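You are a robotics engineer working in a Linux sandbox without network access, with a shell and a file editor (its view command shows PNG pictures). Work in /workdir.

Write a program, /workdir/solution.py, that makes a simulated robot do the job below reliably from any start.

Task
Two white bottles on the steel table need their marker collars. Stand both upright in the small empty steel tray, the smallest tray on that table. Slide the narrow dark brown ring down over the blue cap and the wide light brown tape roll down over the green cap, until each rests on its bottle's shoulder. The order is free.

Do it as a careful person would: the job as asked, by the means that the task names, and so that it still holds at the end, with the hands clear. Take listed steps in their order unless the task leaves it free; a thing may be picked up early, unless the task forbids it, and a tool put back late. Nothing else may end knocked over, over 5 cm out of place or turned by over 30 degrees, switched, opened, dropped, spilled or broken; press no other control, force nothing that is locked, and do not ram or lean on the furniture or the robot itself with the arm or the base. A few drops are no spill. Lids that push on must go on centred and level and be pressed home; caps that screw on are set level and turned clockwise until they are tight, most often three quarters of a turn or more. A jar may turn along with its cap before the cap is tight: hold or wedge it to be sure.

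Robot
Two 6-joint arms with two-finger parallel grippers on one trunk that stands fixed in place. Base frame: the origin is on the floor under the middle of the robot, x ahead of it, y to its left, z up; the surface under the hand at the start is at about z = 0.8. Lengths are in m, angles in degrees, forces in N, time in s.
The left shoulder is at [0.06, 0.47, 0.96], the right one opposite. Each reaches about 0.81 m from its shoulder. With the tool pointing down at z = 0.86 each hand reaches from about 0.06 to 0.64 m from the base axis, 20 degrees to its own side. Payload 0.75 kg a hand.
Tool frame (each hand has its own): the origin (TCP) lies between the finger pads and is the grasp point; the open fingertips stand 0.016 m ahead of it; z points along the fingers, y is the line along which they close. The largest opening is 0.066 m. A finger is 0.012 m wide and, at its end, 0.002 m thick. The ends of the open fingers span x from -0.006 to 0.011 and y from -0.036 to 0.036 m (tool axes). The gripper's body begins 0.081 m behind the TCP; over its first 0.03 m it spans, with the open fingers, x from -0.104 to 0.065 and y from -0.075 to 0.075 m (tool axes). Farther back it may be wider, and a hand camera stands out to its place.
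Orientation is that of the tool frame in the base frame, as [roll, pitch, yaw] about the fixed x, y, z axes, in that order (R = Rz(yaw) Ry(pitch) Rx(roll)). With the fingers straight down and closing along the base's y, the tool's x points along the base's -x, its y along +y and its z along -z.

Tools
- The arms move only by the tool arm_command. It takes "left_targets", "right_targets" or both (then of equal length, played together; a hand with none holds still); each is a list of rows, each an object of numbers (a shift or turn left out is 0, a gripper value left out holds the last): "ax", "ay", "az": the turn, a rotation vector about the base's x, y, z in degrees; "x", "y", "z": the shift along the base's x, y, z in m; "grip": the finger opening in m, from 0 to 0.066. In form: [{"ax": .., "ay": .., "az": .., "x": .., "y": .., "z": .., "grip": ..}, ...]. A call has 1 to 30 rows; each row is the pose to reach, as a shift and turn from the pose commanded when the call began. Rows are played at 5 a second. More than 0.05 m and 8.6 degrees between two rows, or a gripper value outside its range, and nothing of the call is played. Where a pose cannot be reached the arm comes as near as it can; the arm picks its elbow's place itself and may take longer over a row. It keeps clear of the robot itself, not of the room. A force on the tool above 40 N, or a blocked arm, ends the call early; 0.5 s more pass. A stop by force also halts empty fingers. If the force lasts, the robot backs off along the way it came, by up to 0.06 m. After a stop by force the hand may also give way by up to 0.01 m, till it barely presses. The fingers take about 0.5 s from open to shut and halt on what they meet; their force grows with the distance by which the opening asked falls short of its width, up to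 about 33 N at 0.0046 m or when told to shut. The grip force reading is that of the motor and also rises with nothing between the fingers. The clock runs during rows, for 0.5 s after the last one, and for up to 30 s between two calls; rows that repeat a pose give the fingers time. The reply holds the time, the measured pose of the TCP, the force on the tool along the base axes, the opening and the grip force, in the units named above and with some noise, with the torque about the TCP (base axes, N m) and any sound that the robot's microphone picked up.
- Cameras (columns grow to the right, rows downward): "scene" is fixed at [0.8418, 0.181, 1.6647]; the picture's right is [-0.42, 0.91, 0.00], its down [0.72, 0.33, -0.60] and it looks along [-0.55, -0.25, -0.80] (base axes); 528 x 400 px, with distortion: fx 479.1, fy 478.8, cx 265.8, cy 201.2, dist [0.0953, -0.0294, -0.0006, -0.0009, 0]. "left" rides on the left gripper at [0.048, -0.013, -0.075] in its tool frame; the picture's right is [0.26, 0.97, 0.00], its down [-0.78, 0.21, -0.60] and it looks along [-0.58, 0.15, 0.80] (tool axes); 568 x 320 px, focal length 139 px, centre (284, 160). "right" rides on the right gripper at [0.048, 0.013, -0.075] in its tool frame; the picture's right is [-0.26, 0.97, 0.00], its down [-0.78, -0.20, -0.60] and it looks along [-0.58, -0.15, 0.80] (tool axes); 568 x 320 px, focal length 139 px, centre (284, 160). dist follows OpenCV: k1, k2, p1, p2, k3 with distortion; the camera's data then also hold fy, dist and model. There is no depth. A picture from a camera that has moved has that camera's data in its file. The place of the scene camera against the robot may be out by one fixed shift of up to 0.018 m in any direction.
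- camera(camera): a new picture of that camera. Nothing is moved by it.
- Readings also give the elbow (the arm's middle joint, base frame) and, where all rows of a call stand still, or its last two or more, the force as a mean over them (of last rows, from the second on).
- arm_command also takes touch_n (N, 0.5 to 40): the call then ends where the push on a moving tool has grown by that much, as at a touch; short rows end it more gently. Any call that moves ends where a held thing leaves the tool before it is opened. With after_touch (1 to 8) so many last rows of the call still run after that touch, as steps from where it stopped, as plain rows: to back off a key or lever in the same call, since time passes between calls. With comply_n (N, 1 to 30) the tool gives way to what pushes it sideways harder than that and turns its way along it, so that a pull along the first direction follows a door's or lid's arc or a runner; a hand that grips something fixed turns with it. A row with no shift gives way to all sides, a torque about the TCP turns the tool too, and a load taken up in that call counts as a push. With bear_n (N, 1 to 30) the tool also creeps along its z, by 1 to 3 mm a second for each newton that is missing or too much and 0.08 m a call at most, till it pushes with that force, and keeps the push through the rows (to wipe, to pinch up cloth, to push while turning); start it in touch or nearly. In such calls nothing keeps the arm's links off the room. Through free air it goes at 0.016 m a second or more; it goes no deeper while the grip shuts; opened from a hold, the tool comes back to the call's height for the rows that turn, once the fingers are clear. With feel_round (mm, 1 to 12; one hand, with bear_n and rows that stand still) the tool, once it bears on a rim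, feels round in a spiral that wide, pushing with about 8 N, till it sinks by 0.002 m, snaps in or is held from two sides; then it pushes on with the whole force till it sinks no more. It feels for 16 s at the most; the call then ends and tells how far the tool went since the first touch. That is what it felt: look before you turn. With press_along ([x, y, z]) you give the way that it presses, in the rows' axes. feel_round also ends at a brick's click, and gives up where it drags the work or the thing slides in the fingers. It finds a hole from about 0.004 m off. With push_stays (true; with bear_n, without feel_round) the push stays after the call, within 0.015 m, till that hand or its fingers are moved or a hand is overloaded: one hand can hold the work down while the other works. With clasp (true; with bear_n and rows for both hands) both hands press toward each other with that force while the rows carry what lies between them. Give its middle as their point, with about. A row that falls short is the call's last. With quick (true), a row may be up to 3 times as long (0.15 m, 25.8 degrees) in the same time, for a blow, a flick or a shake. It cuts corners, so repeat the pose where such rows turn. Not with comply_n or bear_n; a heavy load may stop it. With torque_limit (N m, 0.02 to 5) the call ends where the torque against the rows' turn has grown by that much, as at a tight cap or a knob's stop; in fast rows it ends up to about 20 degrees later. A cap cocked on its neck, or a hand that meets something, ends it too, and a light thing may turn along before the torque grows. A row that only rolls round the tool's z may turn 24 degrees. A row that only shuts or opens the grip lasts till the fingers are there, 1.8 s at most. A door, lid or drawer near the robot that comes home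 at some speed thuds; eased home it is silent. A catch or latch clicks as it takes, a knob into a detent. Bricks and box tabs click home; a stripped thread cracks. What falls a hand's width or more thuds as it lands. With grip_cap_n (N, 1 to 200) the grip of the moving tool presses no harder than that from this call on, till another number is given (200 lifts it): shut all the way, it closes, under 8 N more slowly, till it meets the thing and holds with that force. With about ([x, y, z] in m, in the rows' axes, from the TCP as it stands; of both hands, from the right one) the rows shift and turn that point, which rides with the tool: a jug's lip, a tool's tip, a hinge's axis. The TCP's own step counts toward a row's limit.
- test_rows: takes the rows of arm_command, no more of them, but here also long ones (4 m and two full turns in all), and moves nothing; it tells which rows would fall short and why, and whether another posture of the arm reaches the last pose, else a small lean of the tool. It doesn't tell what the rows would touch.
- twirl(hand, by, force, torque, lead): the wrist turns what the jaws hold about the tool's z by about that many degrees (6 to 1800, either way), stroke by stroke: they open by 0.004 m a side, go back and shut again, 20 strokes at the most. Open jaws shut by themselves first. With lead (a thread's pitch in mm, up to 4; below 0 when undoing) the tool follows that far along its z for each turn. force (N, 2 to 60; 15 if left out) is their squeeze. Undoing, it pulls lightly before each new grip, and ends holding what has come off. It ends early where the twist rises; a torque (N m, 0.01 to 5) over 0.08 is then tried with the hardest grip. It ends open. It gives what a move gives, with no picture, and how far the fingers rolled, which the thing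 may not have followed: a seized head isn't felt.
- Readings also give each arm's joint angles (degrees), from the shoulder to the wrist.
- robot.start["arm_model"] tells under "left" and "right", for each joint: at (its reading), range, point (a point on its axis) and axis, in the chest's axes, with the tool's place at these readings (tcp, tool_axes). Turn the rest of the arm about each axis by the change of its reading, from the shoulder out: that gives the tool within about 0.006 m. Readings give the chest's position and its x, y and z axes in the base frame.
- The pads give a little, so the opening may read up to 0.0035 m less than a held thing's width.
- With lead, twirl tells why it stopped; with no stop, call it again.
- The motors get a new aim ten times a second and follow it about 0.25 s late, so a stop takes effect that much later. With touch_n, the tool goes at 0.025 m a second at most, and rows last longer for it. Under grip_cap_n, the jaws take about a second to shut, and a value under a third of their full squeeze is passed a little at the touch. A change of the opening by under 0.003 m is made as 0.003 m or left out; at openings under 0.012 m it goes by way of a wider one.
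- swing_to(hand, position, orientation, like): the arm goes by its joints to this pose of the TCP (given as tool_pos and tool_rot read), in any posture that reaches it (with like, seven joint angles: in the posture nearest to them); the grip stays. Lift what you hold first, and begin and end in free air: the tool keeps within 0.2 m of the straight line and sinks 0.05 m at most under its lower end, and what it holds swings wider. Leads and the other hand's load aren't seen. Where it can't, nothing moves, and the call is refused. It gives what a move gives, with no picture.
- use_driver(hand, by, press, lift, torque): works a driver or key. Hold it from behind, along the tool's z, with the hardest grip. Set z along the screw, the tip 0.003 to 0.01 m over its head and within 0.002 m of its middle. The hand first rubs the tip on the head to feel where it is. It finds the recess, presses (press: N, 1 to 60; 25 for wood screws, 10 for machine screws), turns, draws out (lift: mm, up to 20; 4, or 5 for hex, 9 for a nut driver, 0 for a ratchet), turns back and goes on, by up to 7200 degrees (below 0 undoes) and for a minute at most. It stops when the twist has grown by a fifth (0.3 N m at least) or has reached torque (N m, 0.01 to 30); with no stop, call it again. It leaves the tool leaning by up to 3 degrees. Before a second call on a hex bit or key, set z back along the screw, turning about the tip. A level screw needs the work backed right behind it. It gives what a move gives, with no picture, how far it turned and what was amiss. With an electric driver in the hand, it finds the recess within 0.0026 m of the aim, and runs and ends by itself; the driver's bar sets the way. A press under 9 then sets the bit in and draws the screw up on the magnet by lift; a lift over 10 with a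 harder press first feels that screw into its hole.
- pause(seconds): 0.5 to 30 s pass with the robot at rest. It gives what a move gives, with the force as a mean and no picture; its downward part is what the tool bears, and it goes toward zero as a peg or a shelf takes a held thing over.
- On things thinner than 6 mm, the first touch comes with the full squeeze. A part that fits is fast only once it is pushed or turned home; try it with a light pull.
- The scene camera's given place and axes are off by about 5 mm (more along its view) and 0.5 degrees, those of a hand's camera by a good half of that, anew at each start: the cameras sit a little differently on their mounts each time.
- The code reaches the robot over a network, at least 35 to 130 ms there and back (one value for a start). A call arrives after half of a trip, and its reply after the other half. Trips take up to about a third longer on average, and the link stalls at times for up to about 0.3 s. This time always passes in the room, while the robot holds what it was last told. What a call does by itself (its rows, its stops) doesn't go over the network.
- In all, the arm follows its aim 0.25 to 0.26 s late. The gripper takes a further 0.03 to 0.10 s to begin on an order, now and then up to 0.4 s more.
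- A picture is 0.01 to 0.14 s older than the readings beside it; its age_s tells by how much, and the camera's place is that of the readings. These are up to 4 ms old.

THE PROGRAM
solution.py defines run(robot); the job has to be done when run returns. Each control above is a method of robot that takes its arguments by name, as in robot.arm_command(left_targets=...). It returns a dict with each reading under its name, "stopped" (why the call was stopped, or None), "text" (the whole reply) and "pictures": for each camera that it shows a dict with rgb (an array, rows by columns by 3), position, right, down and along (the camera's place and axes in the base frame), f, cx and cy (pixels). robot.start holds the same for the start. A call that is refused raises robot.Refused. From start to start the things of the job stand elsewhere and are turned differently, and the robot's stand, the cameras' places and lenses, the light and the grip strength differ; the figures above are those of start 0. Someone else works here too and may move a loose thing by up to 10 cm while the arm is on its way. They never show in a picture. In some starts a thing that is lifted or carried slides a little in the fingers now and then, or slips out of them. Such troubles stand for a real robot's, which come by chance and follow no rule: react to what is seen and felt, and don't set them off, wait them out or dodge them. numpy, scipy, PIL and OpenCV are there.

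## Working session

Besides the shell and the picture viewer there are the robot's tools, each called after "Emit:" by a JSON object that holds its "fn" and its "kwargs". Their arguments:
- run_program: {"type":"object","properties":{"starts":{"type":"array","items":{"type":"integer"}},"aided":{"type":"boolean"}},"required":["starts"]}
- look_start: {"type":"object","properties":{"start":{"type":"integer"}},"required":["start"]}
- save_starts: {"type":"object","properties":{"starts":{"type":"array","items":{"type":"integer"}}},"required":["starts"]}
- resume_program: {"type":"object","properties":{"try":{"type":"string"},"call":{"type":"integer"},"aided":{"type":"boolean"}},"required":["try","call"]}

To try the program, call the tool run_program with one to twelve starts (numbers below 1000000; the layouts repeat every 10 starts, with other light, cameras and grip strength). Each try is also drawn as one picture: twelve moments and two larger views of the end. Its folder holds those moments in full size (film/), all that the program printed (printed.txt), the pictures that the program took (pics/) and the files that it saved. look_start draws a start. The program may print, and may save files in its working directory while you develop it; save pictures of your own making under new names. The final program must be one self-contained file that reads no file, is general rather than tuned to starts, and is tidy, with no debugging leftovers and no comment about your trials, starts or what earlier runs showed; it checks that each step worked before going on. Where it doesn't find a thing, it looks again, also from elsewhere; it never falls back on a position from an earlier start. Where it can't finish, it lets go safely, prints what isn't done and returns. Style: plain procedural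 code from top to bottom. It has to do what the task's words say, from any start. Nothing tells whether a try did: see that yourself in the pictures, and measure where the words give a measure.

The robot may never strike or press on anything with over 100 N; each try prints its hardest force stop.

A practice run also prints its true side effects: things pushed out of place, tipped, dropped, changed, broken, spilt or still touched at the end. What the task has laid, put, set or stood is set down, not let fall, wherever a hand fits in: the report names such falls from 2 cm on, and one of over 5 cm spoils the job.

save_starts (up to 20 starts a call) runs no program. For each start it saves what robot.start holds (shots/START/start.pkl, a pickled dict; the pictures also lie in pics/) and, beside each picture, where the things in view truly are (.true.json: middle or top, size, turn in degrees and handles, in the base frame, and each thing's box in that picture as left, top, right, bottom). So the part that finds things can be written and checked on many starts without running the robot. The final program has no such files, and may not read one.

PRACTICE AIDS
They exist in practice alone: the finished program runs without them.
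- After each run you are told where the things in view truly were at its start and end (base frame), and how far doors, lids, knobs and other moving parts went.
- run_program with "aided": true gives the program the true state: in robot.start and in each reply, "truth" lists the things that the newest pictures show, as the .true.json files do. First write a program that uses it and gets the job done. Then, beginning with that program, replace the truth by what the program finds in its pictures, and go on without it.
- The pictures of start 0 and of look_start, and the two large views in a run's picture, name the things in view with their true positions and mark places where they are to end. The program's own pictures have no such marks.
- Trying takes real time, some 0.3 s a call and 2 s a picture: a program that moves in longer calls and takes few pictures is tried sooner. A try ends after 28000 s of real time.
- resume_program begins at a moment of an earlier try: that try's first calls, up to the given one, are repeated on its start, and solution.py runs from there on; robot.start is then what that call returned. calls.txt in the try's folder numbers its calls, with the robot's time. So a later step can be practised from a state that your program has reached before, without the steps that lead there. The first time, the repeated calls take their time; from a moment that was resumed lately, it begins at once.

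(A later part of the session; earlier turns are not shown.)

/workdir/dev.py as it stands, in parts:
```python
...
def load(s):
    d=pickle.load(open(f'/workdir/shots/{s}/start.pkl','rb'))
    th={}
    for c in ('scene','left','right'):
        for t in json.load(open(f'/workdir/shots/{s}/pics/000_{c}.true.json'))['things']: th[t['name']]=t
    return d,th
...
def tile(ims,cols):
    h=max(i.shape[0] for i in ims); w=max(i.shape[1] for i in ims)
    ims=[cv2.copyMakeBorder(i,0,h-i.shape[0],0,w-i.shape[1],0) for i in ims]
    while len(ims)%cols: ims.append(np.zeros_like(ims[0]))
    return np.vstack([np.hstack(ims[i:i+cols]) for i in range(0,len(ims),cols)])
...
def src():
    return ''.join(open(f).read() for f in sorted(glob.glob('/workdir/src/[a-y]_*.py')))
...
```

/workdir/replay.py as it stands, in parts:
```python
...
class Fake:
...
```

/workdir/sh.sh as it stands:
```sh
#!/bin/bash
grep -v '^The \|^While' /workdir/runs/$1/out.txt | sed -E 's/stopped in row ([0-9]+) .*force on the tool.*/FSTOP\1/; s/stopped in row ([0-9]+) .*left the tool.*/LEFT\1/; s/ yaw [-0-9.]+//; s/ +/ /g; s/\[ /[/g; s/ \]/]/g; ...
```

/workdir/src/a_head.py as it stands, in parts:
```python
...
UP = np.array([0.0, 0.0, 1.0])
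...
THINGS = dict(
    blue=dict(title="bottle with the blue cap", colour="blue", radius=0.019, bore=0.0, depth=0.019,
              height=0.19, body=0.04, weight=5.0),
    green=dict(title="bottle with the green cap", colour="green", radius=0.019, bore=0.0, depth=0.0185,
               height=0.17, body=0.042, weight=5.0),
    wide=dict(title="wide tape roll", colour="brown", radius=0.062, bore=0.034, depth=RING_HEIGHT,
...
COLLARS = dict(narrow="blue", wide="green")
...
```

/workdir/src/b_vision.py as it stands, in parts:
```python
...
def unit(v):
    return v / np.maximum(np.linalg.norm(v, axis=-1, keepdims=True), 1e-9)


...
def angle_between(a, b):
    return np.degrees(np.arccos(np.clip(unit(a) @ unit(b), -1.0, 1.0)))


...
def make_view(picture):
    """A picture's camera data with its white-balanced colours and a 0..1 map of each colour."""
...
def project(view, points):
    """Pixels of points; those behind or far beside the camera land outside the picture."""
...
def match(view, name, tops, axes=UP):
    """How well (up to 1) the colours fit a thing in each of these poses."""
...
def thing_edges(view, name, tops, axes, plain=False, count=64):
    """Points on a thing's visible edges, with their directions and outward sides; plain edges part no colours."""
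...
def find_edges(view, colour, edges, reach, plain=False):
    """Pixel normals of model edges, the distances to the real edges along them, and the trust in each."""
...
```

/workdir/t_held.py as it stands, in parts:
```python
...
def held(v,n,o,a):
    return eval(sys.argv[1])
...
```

```bash
cd /workdir && ./sh.sh 017_start47 | awk '/PLAN blue/{p=1} p' | cut -c1-260
```

```text
PLAN blue left 0 55 4.2 None
#28 l t=35 n=15 [.421 .248 1.061] F12 w .066  |#29 spot left blue [.446 .162 .98] .98 .99 2
#30 l t=37 n=5 [.433 .200 1.011] F13 w .066  |#31 spot left blue [.458 .163 .99] .98 .99 3
#32 l t=39 n=5 [.445 .163 .975] F13 w .066  |#33 spot left blue [.459 .163 .989] .76 .71 13
#34 l t=40 n=1 [.446 .162 .975] F13 w .037 
#35 l t=42 n=5 [.447 .161 1.040] F16 w .037  TRUE blue [.457 .162 .963] tilt 2 |#36 held blue slid [3. -. -4.] 10 [.455 .165 1.056] tilt 9 .87
#37 l t=47 n=19 [.461 -.059 1.033] F25 w .037  TRUE blue [.475 -.071 .958] tilt 9 |#38 held blue slid [. -. -.] 0 [.469 -.055 1.05] tilt 1 .90 |#39 tray scene [.504 -.127] 91.0 .73
#40 l t=49 n=5 [.458 -.063 .985] F3 w .037  TRUE blue [.475 -.073 .909] tilt 8
#41 l t=50 n=3 [.459 -.061 .979] F5 w .037  TRUE blue [.476 -.072 .903] tilt 9 |#42 held blue slid [-. -. -.] 0 [.467 -.058 .995] tilt 0 .87
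#43 l t=52 n=1 [.459 -.061 .979] F15 w .066  TRUE blue [.485 -.083 .899] tilt 1
#44 l t=54 n=9 [.446 .011 1.035] F19 w .066  TRUE blue [.485 -.085 .899] tilt 0 |#45 spot left blue [.485 -.091 .994] .96 .88 2
#46 l t=56 n=3 [.440 .051 1.067] F18 w .066 
#47 l t=60 n=18 [.250 .469 1.133] F8 w .066  |#48 spot scene blue [.486 -.086 .994] .98 .97 0 spot scene green [.464 -.194 .974] .98 .97 0 spot scene wide [.267 -.225 .848] .97 .86 1 spot scene narrow [.268 -.06 .848] .93 .70 0 tray scene [.503 -.127] 90.0 .72
ROUND ['blue' 'green' 'narrow' 'tray' 'wide'] ['wide' 'narrow']
PLAN wide right 1 15 .0 None
#49 r t=63 n=9 [.295 -.267 1.074] F13 w .065 
#50 r t=65 n=6 [.295 -.263 .920] F7 w .061  |#51 spot right wide [.269 -.225 .849] .83 .60 2
#52 r t=66 n=3 [.298 -.259 .877] F8 w .061  |#53 spot right wide [.269 -.224 .849] .88 .57 2
#54 r t=68 n=3 [.303 -.257 .841] F7 w .061  |#55 spot right wide [.269 -.223 .849] .92 .57 2
#56 r t=69 n=1 [.303 -.257 .840] F9 w .026  TRUE wide [.265 -.228 .824] tilt 0
#57 r t=72 n=12 [.305 -.255 1.055] F12 w .026  TRUE wide [.266 -.224 1.039] tilt 1 |#58 held wide slid [2. 4. -4.] 2 [.266 -.223 1.065] tilt 2 .58
#59 r t=75 n=9 [.435 -.153 1.052] F25 w .026  TRUE wide [.405 -.113 1.036] tilt 1 |#60 held wide slid [. -1. 2.] 1 [.407 -.111 1.061] tilt 0 .52 spot right green [.463 -.193 .973] .98 1.00 1
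#61 r t=78 n=7 [.493 -.234 1.052] F24 w .026  TRUE wide [.465 -.194 1.036] tilt 2
#62 r t=79 n=3 [.492 -.234 1.026] F25 w .026  TRUE wide [.463 -.193 1.011] tilt 2
#63 r t=80 n=5 [.490 -.235 .995] F6 w .026  TRUE wide [.461 -.195 .98] tilt 2 |#64 held wide slid [. . -1.] 0 [.462 -.193 1.005] tilt 1 .56
#65 r t=82 n=4 [.493 -.233 .968] F16 w .026  TRUE wide [.464 -.193 .953] tilt 1 |#66 held wide slid [-. -. .] 1 [.465 -.192 .978] tilt 1 .56
#67 r t=84 n=1 [.493 -.233 .968] F1 w .037 
#68 r t=86 n=6 [.486 -.236 1.021] F9 w .037  |#69 spot right wide [.465 -.192 .978] .94 .69 1
#70 r t=88 n=3 [.481 -.238 1.072] F9 w .037 
#71 r t=90 n=9 [.249 -.469 1.132] F14 w .066  |#72 spot scene wide [.465 -.194 .978] .94 .99 1 spot scene blue [.487 -.085 .994] .98 .93 0 spot scene narrow [.269 -.058 .848] .94 .70 0 tray scene [.504 -.124] 91.0 .69
ROUND ['blue' 'green' 'narrow' 'tray' 'wide'] ['narrow']
PLAN narrow right 1 30 3.3 None
#73 r t=94 n=10 [.259 -.114 1.072] F14 w .066 
#74 r t=96 n=6 [.259 -.110 .922] F6 w .039  |#75 spot right narrow [.276 -.054 .85] .93 .89 0
#76 r t=97 n=4 [.280 -.098 .879] F14 w .039  |#77 spot right narrow [.274 -.054 .849] .95 .88 0
#78 r t=99 n=4 [.292 -.090 .841] F15 w .039  |#79 spot right narrow [.274 -.054 .849] .78 .74 0
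#80 r t=100 n=1 [.293 -.089 .841] F14 w .005  TRUE narrow [.269 -.059 .828] tilt 6
#81 r t=103 n=12 [.295 -.090 1.054] F10 w .004  TRUE narrow [.272 -.056 1.04] tilt 7 |#82 held narrow slid [1. -1. -6.] 8 [.274 -.058 1.065] tilt 8 .86
#83 r t=106 n=9 [.456 -.056 1.053] F28 w .004  TRUE narrow [.43 -.027 1.038] tilt 2 |#84 held narrow slid [-1. . .] 0 [.432 -.026 1.062] tilt 2 .81 spot right blue [.485 -.084 .993] .98 .89 2
#85 r t=108 n=6 [.512 -.111 1.053] F28 w .004  TRUE narrow [.487 -.082 1.038] tilt 5
#86 r t=109 n=2 [.507 -.113 1.038] F29 w .004  TRUE narrow [.482 -.085 1.023] tilt 4
#87 r t=111 n=5 [.509 -.113 1.008] F27 w .004  TRUE narrow [.484 -.085 .992] tilt 5 |#88 held narrow slid [2. . .] 4 [.485 -.085 1.016] tilt 5 .91
#89 r t=112 n=4 [.510 -.112 .983] F11 w .004  TRUE blue [.488 -.082 .9] tilt 2 TRUE narrow [.485 -.085 .968] tilt 5 |#90 held narrow slid [-. . -.] 0 [.486 -.084 .992] tilt 5 .81
#91 r t=115 n=1 [.511 -.113 .983] F2 w .014  TRUE blue [.485 -.084 .899] tilt 1 TRUE narrow [.482 -.087 .967] tilt 5
#92 r t=116 n=6 [.493 -.122 1.038] F9 w .014  TRUE narrow [.484 -.088 .967] tilt 4 |#93 spot right narrow [.486 -.088 .99] .59 .76 4
#94 r t=118 n=2 [.485 -.129 1.073] F9 w .014 
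#95 r t=120 n=11 [.247 -.468 1.134] F13 w .066  |#96 spot scene wide [.465 -.193 .978] .88 .90 1 spot scene narrow [.485 -.088 .991] .89 .74 1 tray scene [.505 -.123] 91.0 .69
ROUND ['blue' 'green' 'narrow' 'tray' 'wide'] []
Both bottles stand in the tray with their collars on.
```

```bash
cd /workdir && cat pics.py an9.py t_held.py; python3 pics.py 2 2 017_start47:33,36 017_start27:33,36; python3 an9.py 'runs/01[3-7]*'
```

```text
import sys
from dev import *
# usage: pics.py scale cols run:n,n,n ...
k=float(sys.argv[1]); ims=[]
for a in sys.argv[3:]:
    run,ns=a.split(':')[:2]; crop=[int(x) for x in a.split(':')[2].split(',')] if a.count(':')>1 else None
    for n in ns.split(','):
        L=pickle.load(open(f'/workdir/runs/{run}/log.pkl','rb')); im=list(L[int(n)][2]['pictures'].values())[0]['rgb'][:,:,::-1].copy()
        if crop: im=im[crop[1]:crop[3],crop[0]:crop[2]]
        im=cv2.resize(im,None,fx=k,fy=k,interpolation=cv2.INTER_CUBIC); cv2.putText(im,run[9:]+'#'+n,(5,18),0,0.6,(0,255,255),2); ims.append(im)
cv2.imwrite('/workdir/v/z.png',tile(ims,int(sys.argv[2])))
from dev import *
import re,sys
exec(src())
TR={0:(.5,-.003,90),1:(.536,.136,100),2:(.611,-.17,89),3:(.528,.05,79),4:(.527,.072,97.5),5:(.5,-.071,90),6:(.532,-.065,80),7:(.5,-.126,90),8:(.506,-.175,87),9:(.506,.059,87)}
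for n in ('green','blue'):
  out=[]
  for f in sorted(glob.glob(sys.argv[1]+'/out.txt')):
    s=int(re.search(r'start(\d+)',f).group(1)); t=TR[s%10]; m=re.findall(r'TRUE %s \[(.*?)\]'%n,open(f).read())
    p=np.array(eval(m[-1])); q=(p-[t[0],t[1],0])@turn([0,0,t[2]])
    if abs(q[0])<.15: out.append(q[:2]*1000)
  out=np.array(out); print(n,len(out),out.mean(0),out.std(0),out.min(0),out.max(0))
from replay import *
exec(src()); np.set_printoptions(precision=2)
if not os.path.exists('held.pkl'):
    C=[]
    for x,v in cases(sorted(glob.glob('runs/009*')+glob.glob('runs/010*')),globals()):
        if x['who']!='look_at_held': continue
        if not C or C[-1]['run']!=x['run']: L=pickle.load(open(x['run']+'/log.pkl','rb'))
        j=max(j for j in range(x['i']) if L[j][0]=='arm_command'); p,R=read_pose(dict(reading=L[j][2]),x['cam']); pic=L[x['i']][2]['pictures'][x['cam']]
        j0=min(j for j in range(len(L)) if L[j][1].get('camera')==x['cam']); j1=max(j for j in range(j0) if L[j][0]=='arm_command'); p0,R0=read_pose(dict(reading=L[j1][2]),x['cam'])
        c=R0.T@(p0-fit_edges(make_view(L[j0][2]['pictures'][x['cam']]),'black',lambda t,a:finger_edges(t,R0,0.066),p0,UP,0.005,0.001,(14,10,7,5,3,2))[0])
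        A=unit(np.array([pic['right'],pic['down'],pic['along']]))@R; P=(np.array(pic['position'])-p)@R+c
        F=np.linalg.solve(x['axes'],A); tcp=x['pos']-F@P
        C.append(dict(x,pic=pic,A=A,P=P,F=F,tcp=tcp))
    pickle.dump(C,open('held.pkl','wb'))
C=[x for x in pickle.load(open('held.pkl','rb')) if x['name'] in COLLARS]; G={}; ims=[]; rng=np.random.default_rng(0)
def H(v,n,o,a):
    g=np.array(np.meshgrid(np.arange(-12,13,3),np.arange(-9,16,3),np.arange(-16,17,4))).reshape(3,-1).T
    q,ax,sc=hunt([v],n,o+g[:,[0,0,1]]*[1e-3,0,1e-3],turn(g[:,2:]*[0,1,0])@a,np.array([.002,.0012,.002]),3,4)
    return fit_thing(v,n,q,ax,0.002,2,(3,2),True)[:2]+(sc,)
P=[.008,.002,.008]
def A(v,n,o,a): return fit_thing(v,n,o,a,P,8,(24,20,16,12,10,8,6,4,3))
def B(v,n,o,a):
    q,ax,sh=A(v,n,o,a); return fit_thing(v,n,q,ax,[.002,.001,.002],2,(6,4,3,2),True)
def M(v,n,o,a):
    F=[B(v,n,o+np.array(d)/1000,turn([0,t,0])@a) for d,t in (((0,0,0),0),((5,0,0),0),((-5,0,0),0),((0,0,6),0),((0,0,-6),0),((0,0,0),10),((0,0,0),-10))]
    return max(F,key=lambda f:f[2]-np.linalg.norm(f[0]-o)*10-angle_between(f[1],a)/200)
def soft(v):
    r,g,b=v['rgb'].transpose(2,0,1); return dict(v,brown=ramp((r-b)/(r+b+12),0.0,0.12),blue=ramp((b-r)/(b+r+12),0.09,0.2))
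def small(v,k=2):
    w={key:cv2.resize(v[key],None,fx=1/k,fy=1/k,interpolation=cv2.INTER_AREA) for key in ('rgb','clear','blue','green','brown')}
    return dict(v,**w,focal=v['focal']/k,centre=(v['centre']+.5)/k-.5)
def B2(v,w,n,o,a):
    q,ax,sh=fit_thing(w,n,o,a,P,12,(8,6,6,4,4,3,2)); return fit_thing(v,n,q,ax,[.002,.001,.002],2,(6,4,3,2),True)
def M2(v,w,n,o,a):
    F=[B2(v,w,n,o+np.array(d)/1000,turn([0,t,0])@a) for d,t in (((0,0,0),0),((5,0,0),0),((-5,0,0),0),((0,0,6),0),((0,0,-6),0),((0,0,0),10),((0,0,0),-10))]
    return max(F,key=lambda f:f[2]-np.linalg.norm(f[0]-o)*10-angle_between(f[1],a)/200)
def sb(v,lo,hi):
    r,g,b=v['rgb'].transpose(2,0,1); return dict(v,brown=ramp((r-b)/(r+b+12),lo,hi))
def held(v,n,o,a):
    return eval(sys.argv[1])
show=['12:38','10:38','12:86','6:94','5:121','3:80','0:15','4:15','2:125']
for x in C:
    v=make_view(x['pic']); v.update(position=x['P'],axes=x['A'],clear=np.unpackbits(x['clear'])[:v['light'].size].reshape(v['light'].shape).astype(np.float32)); n=x['name']; F=x['F']
    key=(x['run'][14:],n,x['cam']); g=G.setdefault(key,dict(o=F.T@(x['top']-x['tcp']),a=F.T@x['a'][0],r=[]))
    k=float(sys.argv[2]); o=g['o']+rng.normal(size=3)*[k,0,k]/1000; a=turn([0,rng.normal()*k*2,0])@g['a']
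    q,ax,sh=held(v,n,o,a); g['r'].append(np.r_[q*1000,np.degrees(np.arctan2(ax[0],-ax[2])),np.degrees(ax[1]),sh,angle_between(F@ax,UP)-x['tilt']])
    if '%s:%d'%(key[0],x['i']) in show:
        e=[z[0] for z in thing_edges(v,n,q[None],ax[None],True)]; N,off,tr,vis=find_edges(v,THINGS[n]['colour'],e,2,True); Q=project(v,e[0])
        lo=np.clip(Q.min(0)-15,0,[567,319]).astype(int); hi=np.clip(Q.max(0)+15,0,[567,319]).astype(int); k=min(480/(hi-lo)[0],300/(hi-lo)[1])
        im=cv2.resize(np.clip(255*(v['rgb'][lo[1]:hi[1],lo[0]:hi[0],::-1].clip(0)/255)**0.7,0,255).astype(np.uint8),None,fx=k,fy=k)
        for p,o,t,w in zip(Q,off,tr,vis): cv2.circle(im,tuple(((p-lo+.5)*k).astype(int)),2,(255,0,255) if not w else (0,255,0) if t>0.3 and abs(o)<1.2 else (0,255,255) if t>0.3 else (0,0,255),-1)
        cv2.putText(im,'%s:%d %.2f'%(key[0],x['i'],sh),(5,18),0,0.6,(0,255,255),2); ims.append(im)
for n in COLLARS:
    gs=[np.array(g['r']) for k,g in G.items() if k[1]==n and len(g['r'])>1]; d=np.vstack([r-np.median(r,0) for r in gs]); r=np.vstack(gs)
    dn=np.array([np.median(g['r'],0)[:3]-g['o']*1000 for k,g in G.items() if k[1]==n])
    print(n,'sd',d.std(0)[:5],'max',np.abs(d).max(0)[:5],'share',np.percentile(r[:,5],[0,10,50]),'tilt err %.1f+-%.1f'%(r[:,6].mean(),r[:,6].std()),'vs nominal',dn.mean(0),dn.std(0))
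cv2.imwrite('v/z.png',tile(ims,3))
green 44 [-68.7  33.9] [8.  5.3] [-105.6   20.9] [-55.7  47.3]
blue 45 [69.1 33.3] [8.5 6.4] [42. 15.] [95.  47.8]
```

View /workdir/v/z.png

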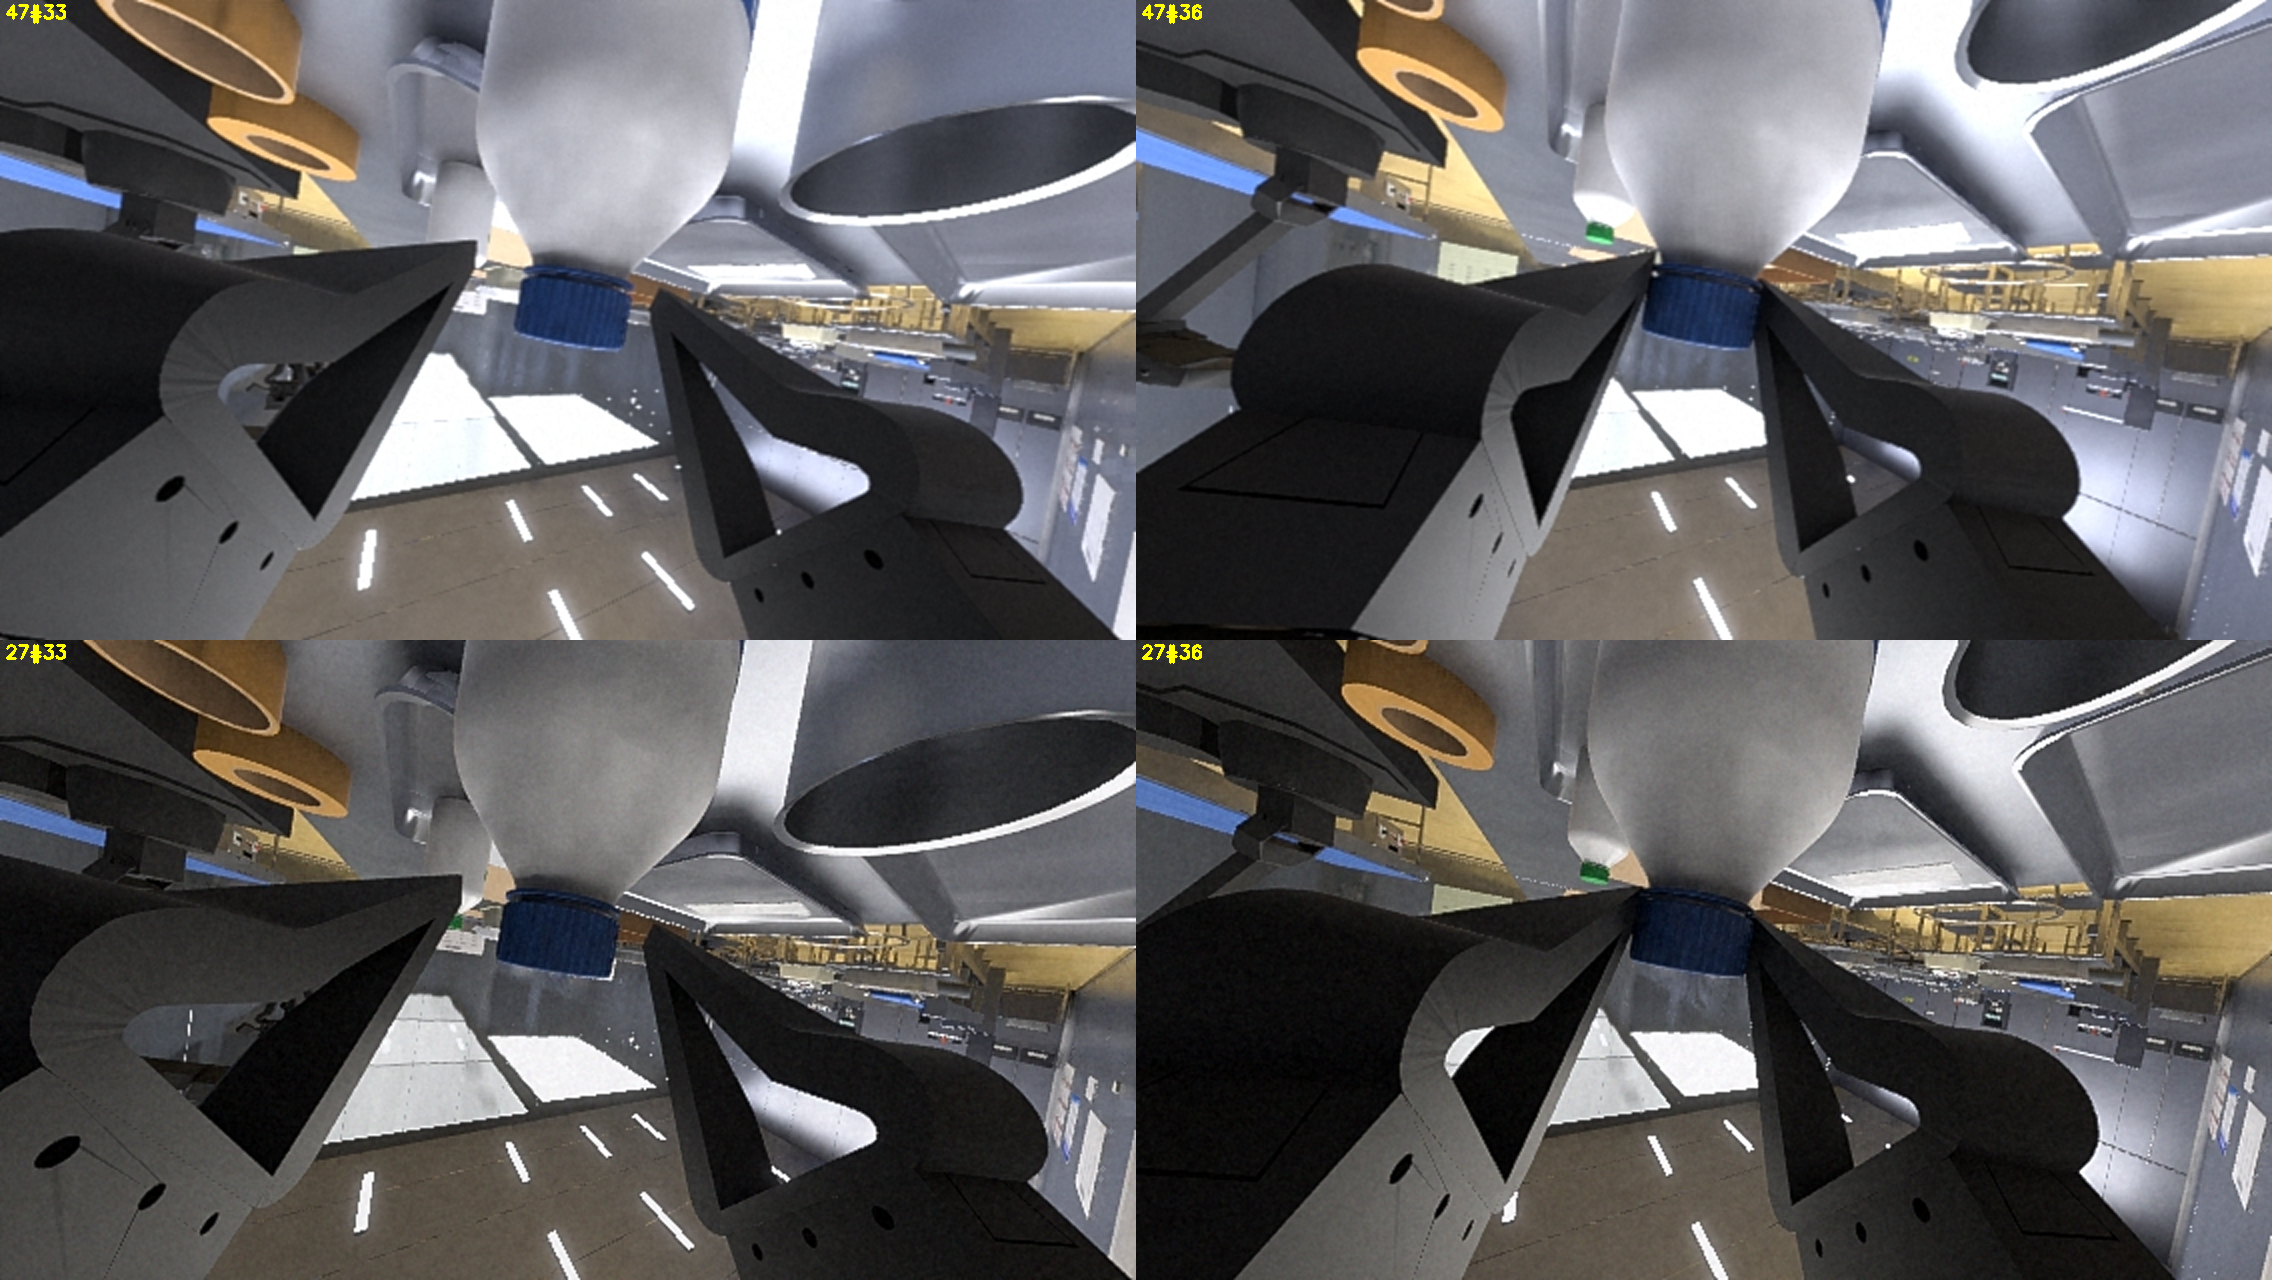

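```bash
cd /workdir && cat dev.py replay.py; cat > an12.py <<'E'
import re,glob,sys,numpy as np
for n in ('green','blue','wide','narrow'):
    out=[]
    for f in sorted(glob.glob(sys.argv[1]+'/out.txt')):
        t=None
        for l in open(f):
            m=re.match(r'\s+TRUE %s .* tilt (\d+)'%n,l)
            if m: t=int(m.group(1))
            m=re.match(r'#(\d+) cam',l)
            if m: i=m.group(1)
            m=re.match(r'\s+held %s slid .* tilt (\d+) ([\d.]+)'%n,l)
            if m and t is not None: out.append((int(m.group(1))-t,t,float(m.group(2)),f[5:-8]+':'+i))
    e=np.array([o[0] for o in out]); print(n,len(e),'%.1f %.1f'%(e.mean(),e.std()),[o for o in out if abs(o[0])>4])
E
python3 an12.py 'runs/01[3-7]*'
```

```text
import pickle,json,numpy as np,cv2,glob,os
def load(s):
    d=pickle.load(open(f'/workdir/shots/{s}/start.pkl','rb'))
    th={}
    for c in ('scene','left','right'):
        for t in json.load(open(f'/workdir/shots/{s}/pics/000_{c}.true.json'))['things']: th[t['name']]=t
    return d,th
def proj(p,X):
    X=np.atleast_2d(X)-np.array(p['position'])
    z=X@np.array(p['along']); x=X@np.array(p['right'])/z; y=X@np.array(p['down'])/z
    if p.get('dist') is not None:
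        k1,k2,p1,p2,k3=p['dist']; r=x*x+y*y; g=1+k1*r+k2*r*r+k3*r**3
        x,y=x*g+2*p1*x*y+p2*(r+2*x*x), y*g+p1*(r+2*y*y)+2*p2*x*y
    return np.stack([p['cx']+p['f']*x,p['cy']+p.get('fy',p['f'])*y],1)
def circ(c,r,z,n=60):
    a=np.linspace(0,2*np.pi,n)
    return np.stack([c[0]+r*np.cos(a),c[1]+r*np.sin(a),np.full(n,z)],1)
def tile(ims,cols):
    h=max(i.shape[0] for i in ims); w=max(i.shape[1] for i in ims)
    ims=[cv2.copyMakeBorder(i,0,h-i.shape[0],0,w-i.shape[1],0) for i in ims]
    while len(ims)%cols: ims.append(np.zeros_like(ims[0]))
    return np.vstack([np.hstack(ims[i:i+cols]) for i in range(0,len(ims),cols)])
NAMES={'blue':'saline bottle','green':'peptone bottle','narrow':'nearly spent tape roll','wide':'spare tape roll'}
def ttop(th,n):
    t=th[NAMES[n]]; H={'blue':.19,'green':.17}.get(n,.048); return np.array(t['centre'])+[0,0,H/2]
def src():
    return ''.join(open(f).read() for f in sorted(glob.glob('/workdir/src/[a-y]_*.py')))
np.set_printoptions(precision=1,suppress=True,linewidth=200)
import sys,io,contextlib
from dev import *
TN={v:k for k,v in NAMES.items()}; TN['steel freezing tray']='tray'
class End(BaseException): pass
class Fake:
    class Refused(Exception): pass
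    def __init__(s,L): s.L=L; s.i=0; s.start=L[0][2]; s.th={}; s.tr(s.start)
    def tr(s,r):
        for t in r.get('truth') or []:
            if t['name'] in TN: s.th[TN[t['name']]]=t
    def __getattr__(s,k):
        def f(**kw):
            s.i+=1
            if s.i>=len(s.L) or s.L[s.i][0]!=k or s.L[s.i][1].get('camera')!=kw.get('camera'): raise End()
            s.tr(s.L[s.i][2]); return s.L[s.i][2]
        return f
def collect(run):
    """replays a run with its own program; returns the fit_thing calls"""
    L=pickle.load(open(run+'/log.pkl','rb')); G={}; exec(open(run+'/solution.py').read().split('import pickle as _pk')[0],G); f=Fake(L); out=[]
    o=G['fit_thing']
    def ft(view,name,top,*a,**k):
        t=f.th.get(name); who=sys._getframe(1).f_code.co_name
        if t: out.append(dict(run=run,i=f.i,who=who,cam=view['camera'],pos=view['position'].copy(),axes=view['axes'].copy(),clear=np.packbits(view['clear']>0),name=name,top=top.copy(),a=a,k=k,centre=np.array(t['centre']),tilt=t.get('tilt')))
        return o(view,name,top,*a,**k)
    G['fit_thing']=ft
    with contextlib.redirect_stdout(io.StringIO()):
        try: G['run'](f)
        except End: pass
    return out
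def cases(runs,G):
    for run in runs:
        c=run+'/cases.pkl'
        if not os.path.exists(c): pickle.dump(collect(run),open(c,'wb'))
        L=pickle.load(open(run+'/log.pkl','rb')); last=None
        for x in pickle.load(open(c,'rb')):
            if x['i']!=last: v=G['make_view'](L[x['i']][2]['pictures'][x['cam']]); last=x['i']
            v.update(position=x['pos'],axes=x['axes'],camera=x['cam'],clear=np.unpackbits(x['clear'])[:v['light'].size].reshape(v['light'].shape).astype(np.float32))
            yield x,v
green 150 0.1 2.2 [(8, 0, 0.71, '013_start13:23'), (15, 2, 0.82, '015_start33:54'), (6, 1, 0.85, '015_start34:15'), (-8, 9, 0.84, '015_start34:17'), (-10, 12, 0.29, '015_start37:15')]
blue 149 -0.2 2.1 [(8, 1, 0.85, '015_start37:56'), (-6, 8, 0.9, '015_start37:58'), (-7, 7, 0.88, '015_start37:62'), (7, 2, 0.87, '017_start47:36'), (-8, 9, 0.9, '017_start47:38'), (-9, 9, 0.87, '017_start47:42')]
wide 196 -12.4 45.9 [(5, 1, 0.35, '013_start22:79'), (-176, 177, 0.51, '015_start33:112'), (-176, 178, 0.58, '015_start33:114'), (-179, 180, 0.55, '015_start33:118'), (-177, 179, 0.53, '015_start33:135'), (-179, 180, 0.47, '015_start33:137'), (-179, 179, 0.56, '015_start33:141'), (-179, 179, 0.58, '015_start33:143'), (-174, 178, 0.57, '015_start34:125'), (-178, 179, 0.52, '015_start34:127'), (-178, 180, 0.57, '015_start34:131'), (-179, 179, 0.61, '015_start34:153'), (-174, 177, 0.68, '015_start34:155'), (-180, 180, 0.62, '015_start34:159'), (-179, 180, 0.63, '015_start34:161')]
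narrow 172 -4.1 26.7 [(-176, 178, 0.89, '015_start31:155'), (-179, 179, 0.91, '015_start31:157'), (-179, 179, 0.91, '015_start31:161'), (-174, 177, 0.86, '015_start31:163')]
```

```bash
cd /workdir && export OMP_NUM_THREADS=1 OPENBLAS_NUM_THREADS=1 && ls runs/017_start47 && cat > col_held.py <<'E'
from replay import *
from multiprocessing import Pool
def one(run):
    c=run+'/held.pkl'
    if os.path.exists(c): return
    L=pickle.load(open(run+'/log.pkl','rb')); G={}; exec(open(run+'/solution.py').read().split('import pickle as _pk')[0],G); f=Fake(L); out=[]
    o=G['fit_held']
    def ft(view,name,top,axis):
        r=o(view,name,top,axis); t=f.th.get(name); loc=sys._getframe(1).f_locals
        out.append(dict(run=run,i=f.i,cam=view['camera'],pic=L[f.i][2]['pictures'][view['camera']],P=view['position'].copy(),A=view['axes'].copy(),clear=np.packbits(view['clear']>0),name=name,o=top.copy(),a=axis.copy(),r=r,F=loc['frame'],tcp=loc['tcp'],centre=np.array(t['centre']),tilt=t.get('tilt')))
        return r
    G['fit_held']=ft
    with contextlib.redirect_stdout(io.StringIO()):
        try: G['run'](f)
        except End: pass
    pickle.dump(out,open(c,'wb')); print(run,len(out),f.i,len(L),flush=True)
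if __name__=='__main__': Pool(2).map(one,sorted(glob.glob(sys.argv[1])),1)
E
time python3 col_held.py 'runs/01[3567]*' | awk '$3+1!=$4'
```

```text
calls.txt
film
film.png
log.pkl
out.txt
pics
poses.pkl
printed.txt
solution.py
states.pkl
real	9m3.468s
user	17m30.263s
sys	0m17.156s
```

```bash
cd /workdir && export OMP_NUM_THREADS=1 OPENBLAS_NUM_THREADS=1 && cat > t_prof.py <<'E'
from dev import *
import sys
exec(src())
C=[x for f in sorted(glob.glob('runs/01[3567]*/held.pkl')) for x in pickle.load(open(f,'rb')) if x['name'] not in COLLARS]
def vw(x):
    v=make_view(x['pic']); v.update(position=x['P'],axes=x['A'],clear=np.unpackbits(x['clear'])[:v['light'].size].reshape(v['light'].shape).astype(np.float32)); return v
def prof(view,top,axis,radii,depths,slopes):
    side=np.cross(top-view['position'],axis); d=np.linalg.norm(side); side=unit(side); toward=np.cross(side,axis)
    h=(view['position']-top)@axis+depths
    s=np.clip((radii-slopes*h)/d,-1,1)[:,None]
    return [top-depths[:,None]*axis+radii[:,None]*(toward*s+k*side*np.sqrt(1-s*s)) for k in (1,-1)]
if __name__=='__main__':
  ims=[]
  for n in ('blue','green'):
    X=[x for x in C if x['name']==n and x['tilt']<3 and x['r'][2]>.8]
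    lean=np.array([angle_between(x['r'][1],-UP) for x in X]); print(n,np.percentile(lean,[0,10,50,90,100]))
    for x in [X[i] for i in np.argsort(lean)[[0,len(X)//2,-1]]]:
        v=vw(x); top,axis,_=x['r']; im=cv2.resize(x['pic']['rgb'][:200,170:400,::-1].copy(),None,fx=3,fy=3,interpolation=cv2.INTER_CUBIC)
        R=THINGS[n]['body']; d=np.arange(0.02,0.16,0.003); f=lambda d: np.interp(d,[.024,.045,.068],[.016,.8*R,R])
        for p in prof(v,top,axis,f(d),d,(f(d+.001)-f(d-.001))/.002):
            for q in project(v,p): cv2.circle(im,tuple(((q-[170,0]+.5)*3).astype(int)),2,(0,0,255),-1)
        ims.append(im)
  cv2.imwrite('v/z.png',tile(ims,3))
E
python3 t_prof.py
```

```text
blue [11.  20.6 30.3 49.3 67.9]
green [12.5 14.2 19.9 41.1 68. ]
```

View /workdir/v/z.png

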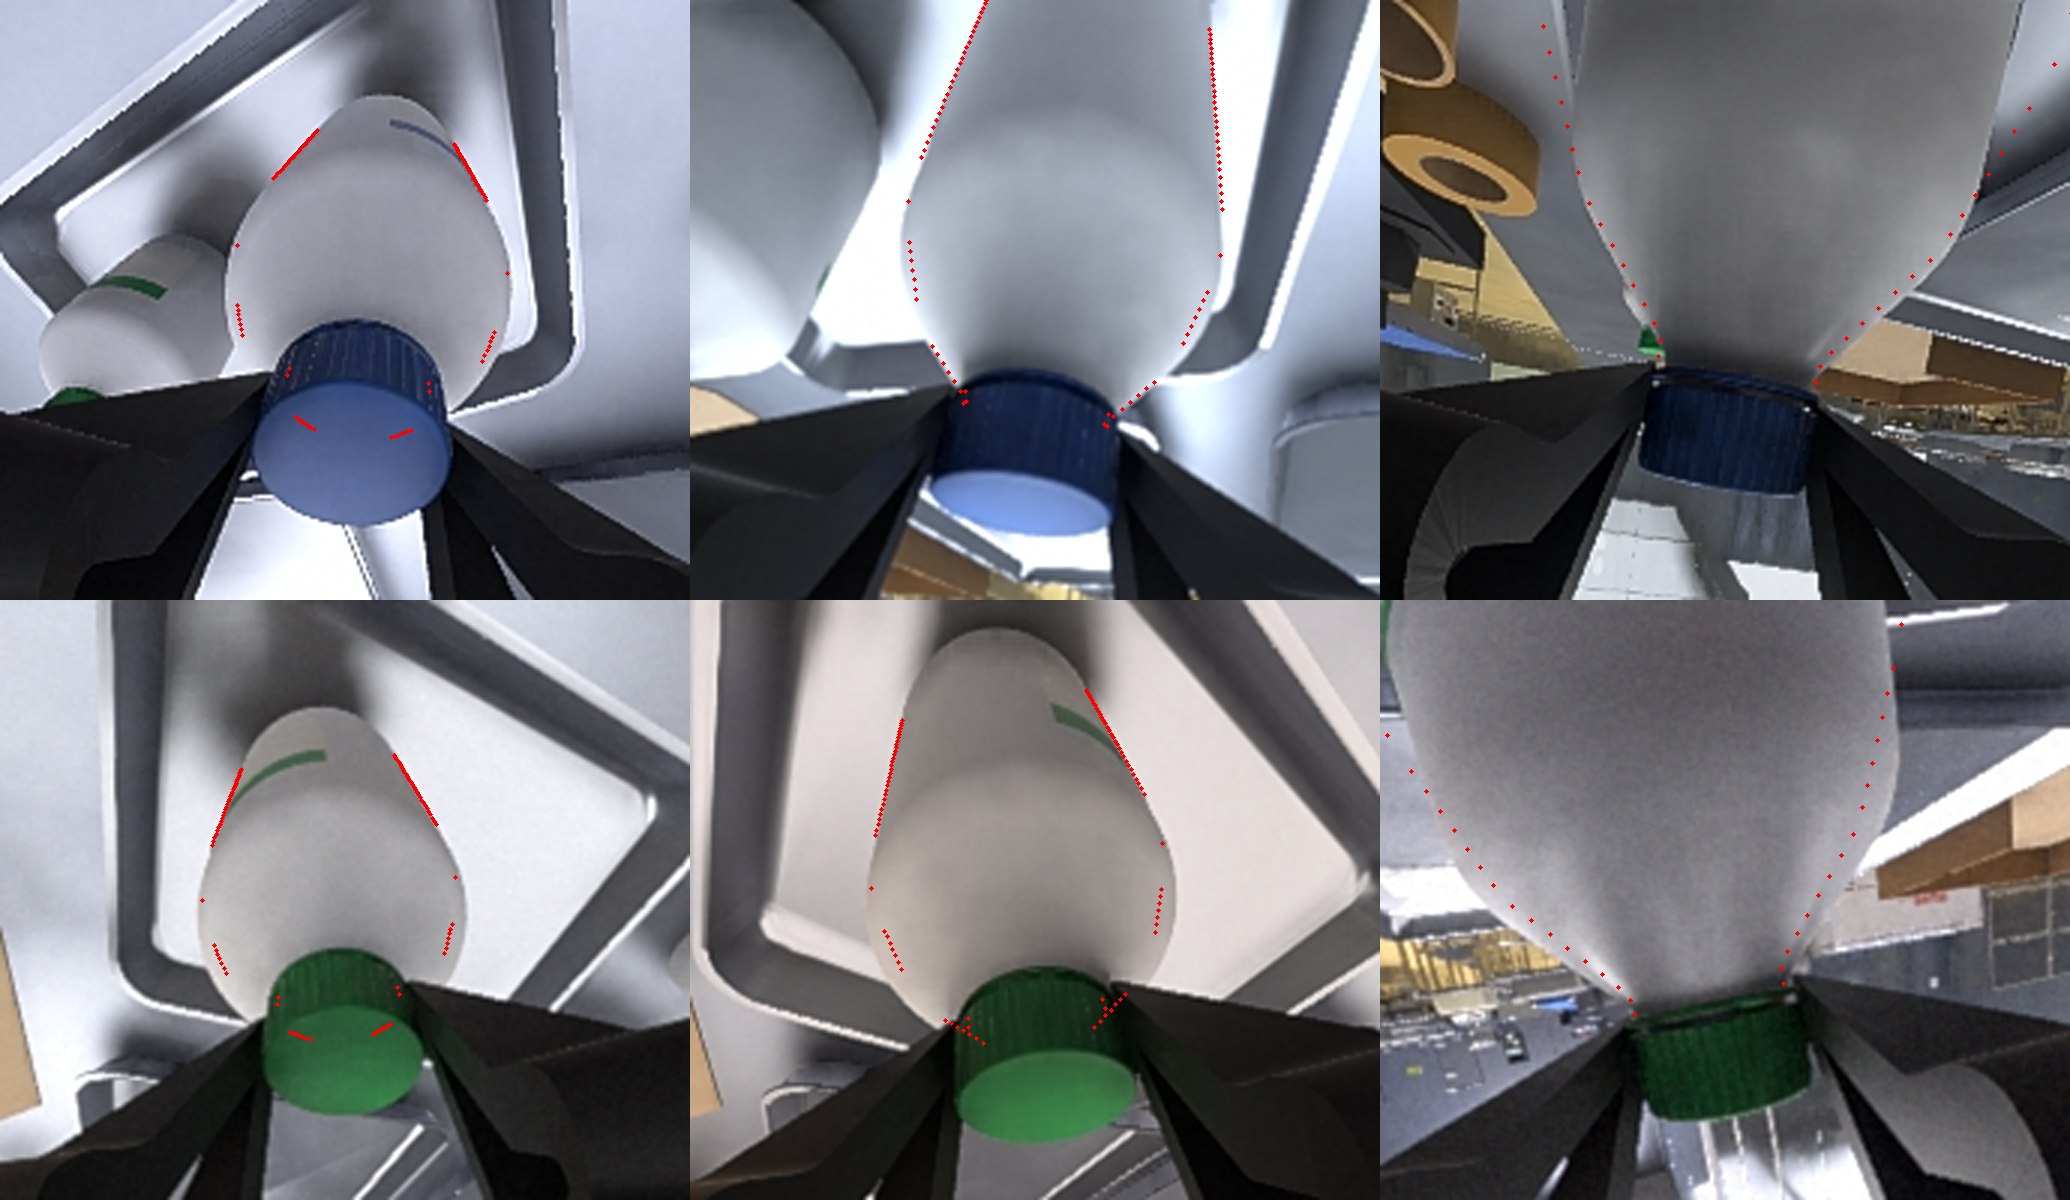

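```bash
cd /workdir && export OMP_NUM_THREADS=1 OPENBLAS_NUM_THREADS=1 && cat > t_prof2.py <<'E'
from t_prof import *
import t_prof
np.set_printoptions(precision=2)
def lathe(view,tops,axes,radii,depths,slopes):
    side=np.cross(tops-view["position"]+1e-6,axes)[:,None]; axes=axes[:,None]
    middles=tops[:,None]-np.tile(depths,2)[:,None]*axes
    radii,slopes=(np.tile(v+0*depths,2)[:,None] for v in (radii,slopes))
    above=np.sum((view["position"]-middles)*axes,axis=2,keepdims=True)
    sine=np.clip((radii-slopes*above)/np.linalg.norm(side,axis=2,keepdims=True),-1,1)
    outward=np.cross(unit(side),axes)*sine+unit(side)*np.sqrt(1-sine**2)*np.repeat([1,-1],len(depths))[:,None]
    pts=middles+radii*outward; nrm=outward+slopes*axes
    return pts,unit(np.cross(pts-view['position'],nrm)),nrm
TH=np.radians(np.arange(4,41,4))
def edges(v,n,p,a,rho,z0):
    R=THINGS[n]['body']
    e=[thing_edges(v,n,p[None],a[None],True),lathe(v,p[None],a[None],R-rho*(1-np.cos(TH)),z0-rho*np.sin(TH),np.tan(TH))]
    return [np.hstack(z)[0] for z in zip(*e)]
if __name__=='__main__':
  for n in ('blue','green'):
    X=[x for x in C if x['name']==n and x['tilt']<3 and x['r'][2]>.8 and angle_between(x['r'][1],-UP)<45][::2]; V=[vw(x) for x in X]
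    for rho,z0 in [(.04,.068),(.04,.065),(.04,.062),(.03,.062),(.03,.058),(.02,.056)]:
        O=[];S=[]
        for x,v in zip(X,V):
            p,a,_=x['r']; e=edges(v,n,p,a,rho,z0); N,off,tr,vis=find_edges(v,n,e,5,True); k=2*len(TH)
            sc=np.sum(N*(project(v,e[0]+1e-3*unit(e[2]))-project(v,e[0])),axis=1)
            O.append(np.where(tr>.5,off/sc,np.nan)[-k:].reshape(2,-1))
        O=np.vstack(O); print(n,rho,z0,np.nanmedian(O,0),np.isfinite(O).mean(0)[[0,5,9]])
E
python3 t_prof2.py
```

```text
blue 0.04 0.068 [-0.2   0.22  0.52  0.71  0.81  0.55  0.41  0.06 -0.17 -0.43] [0.97 0.98 0.45]
blue 0.04 0.065 [-0.3  -0.08 -0.05 -0.1  -0.33 -0.6  -0.96 -1.66 -1.99 -2.03] [0.95 1.   0.4 ]
blue 0.04 0.062 [-0.44 -0.48 -0.72 -0.98 -1.4  -1.88 -2.4  -2.88 -2.99 -3.18] [0.94 0.97 0.29]
blue 0.03 0.062 [-0.45 -0.4  -0.45 -0.48 -0.66 -0.99 -1.11 -1.47 -1.72 -1.81] [0.97 1.   0.52]
blue 0.03 0.058 [-0.7  -1.02 -1.35 -1.7  -2.09 -2.51 -2.87 -3.18 -1.9  -1.55] [0.97 0.97 0.29]
blue 0.02 0.056 [-0.91 -1.23 -1.53 -1.77 -2.14 -2.43 -2.61 -2.92 -3.07 -3.01] [0.97 1.   0.52]
green 0.04 0.068 [-0.03  0.73  1.43  1.99  2.43  2.74  2.82  2.62  2.34  1.65] [0.97 0.95 0.26]
green 0.04 0.065 [-0.15  0.48  0.87  1.2   1.43  1.47  1.34  1.04  0.6  -0.24] [0.97 0.96 0.23]
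green 0.04 0.062 [-0.25  0.15  0.35  0.48  0.4   0.23 -0.06 -0.51 -1.1  -1.52] [0.97 0.97 0.15]
green 0.03 0.062 [-0.23  0.19  0.47  0.74  1.01  1.17  1.14  1.18  0.97  0.65] [0.97 0.96 0.26]
green 0.03 0.058 [-0.39 -0.29 -0.28 -0.23 -0.39 -0.46 -0.75 -0.92 -1.39 -1.78] [0.99 0.95 0.23]
green 0.02 0.056 [-0.42 -0.45 -0.46 -0.42 -0.42 -0.42 -0.42 -0.45 -0.53 -0.58] [0.95 0.93 0.26]
```

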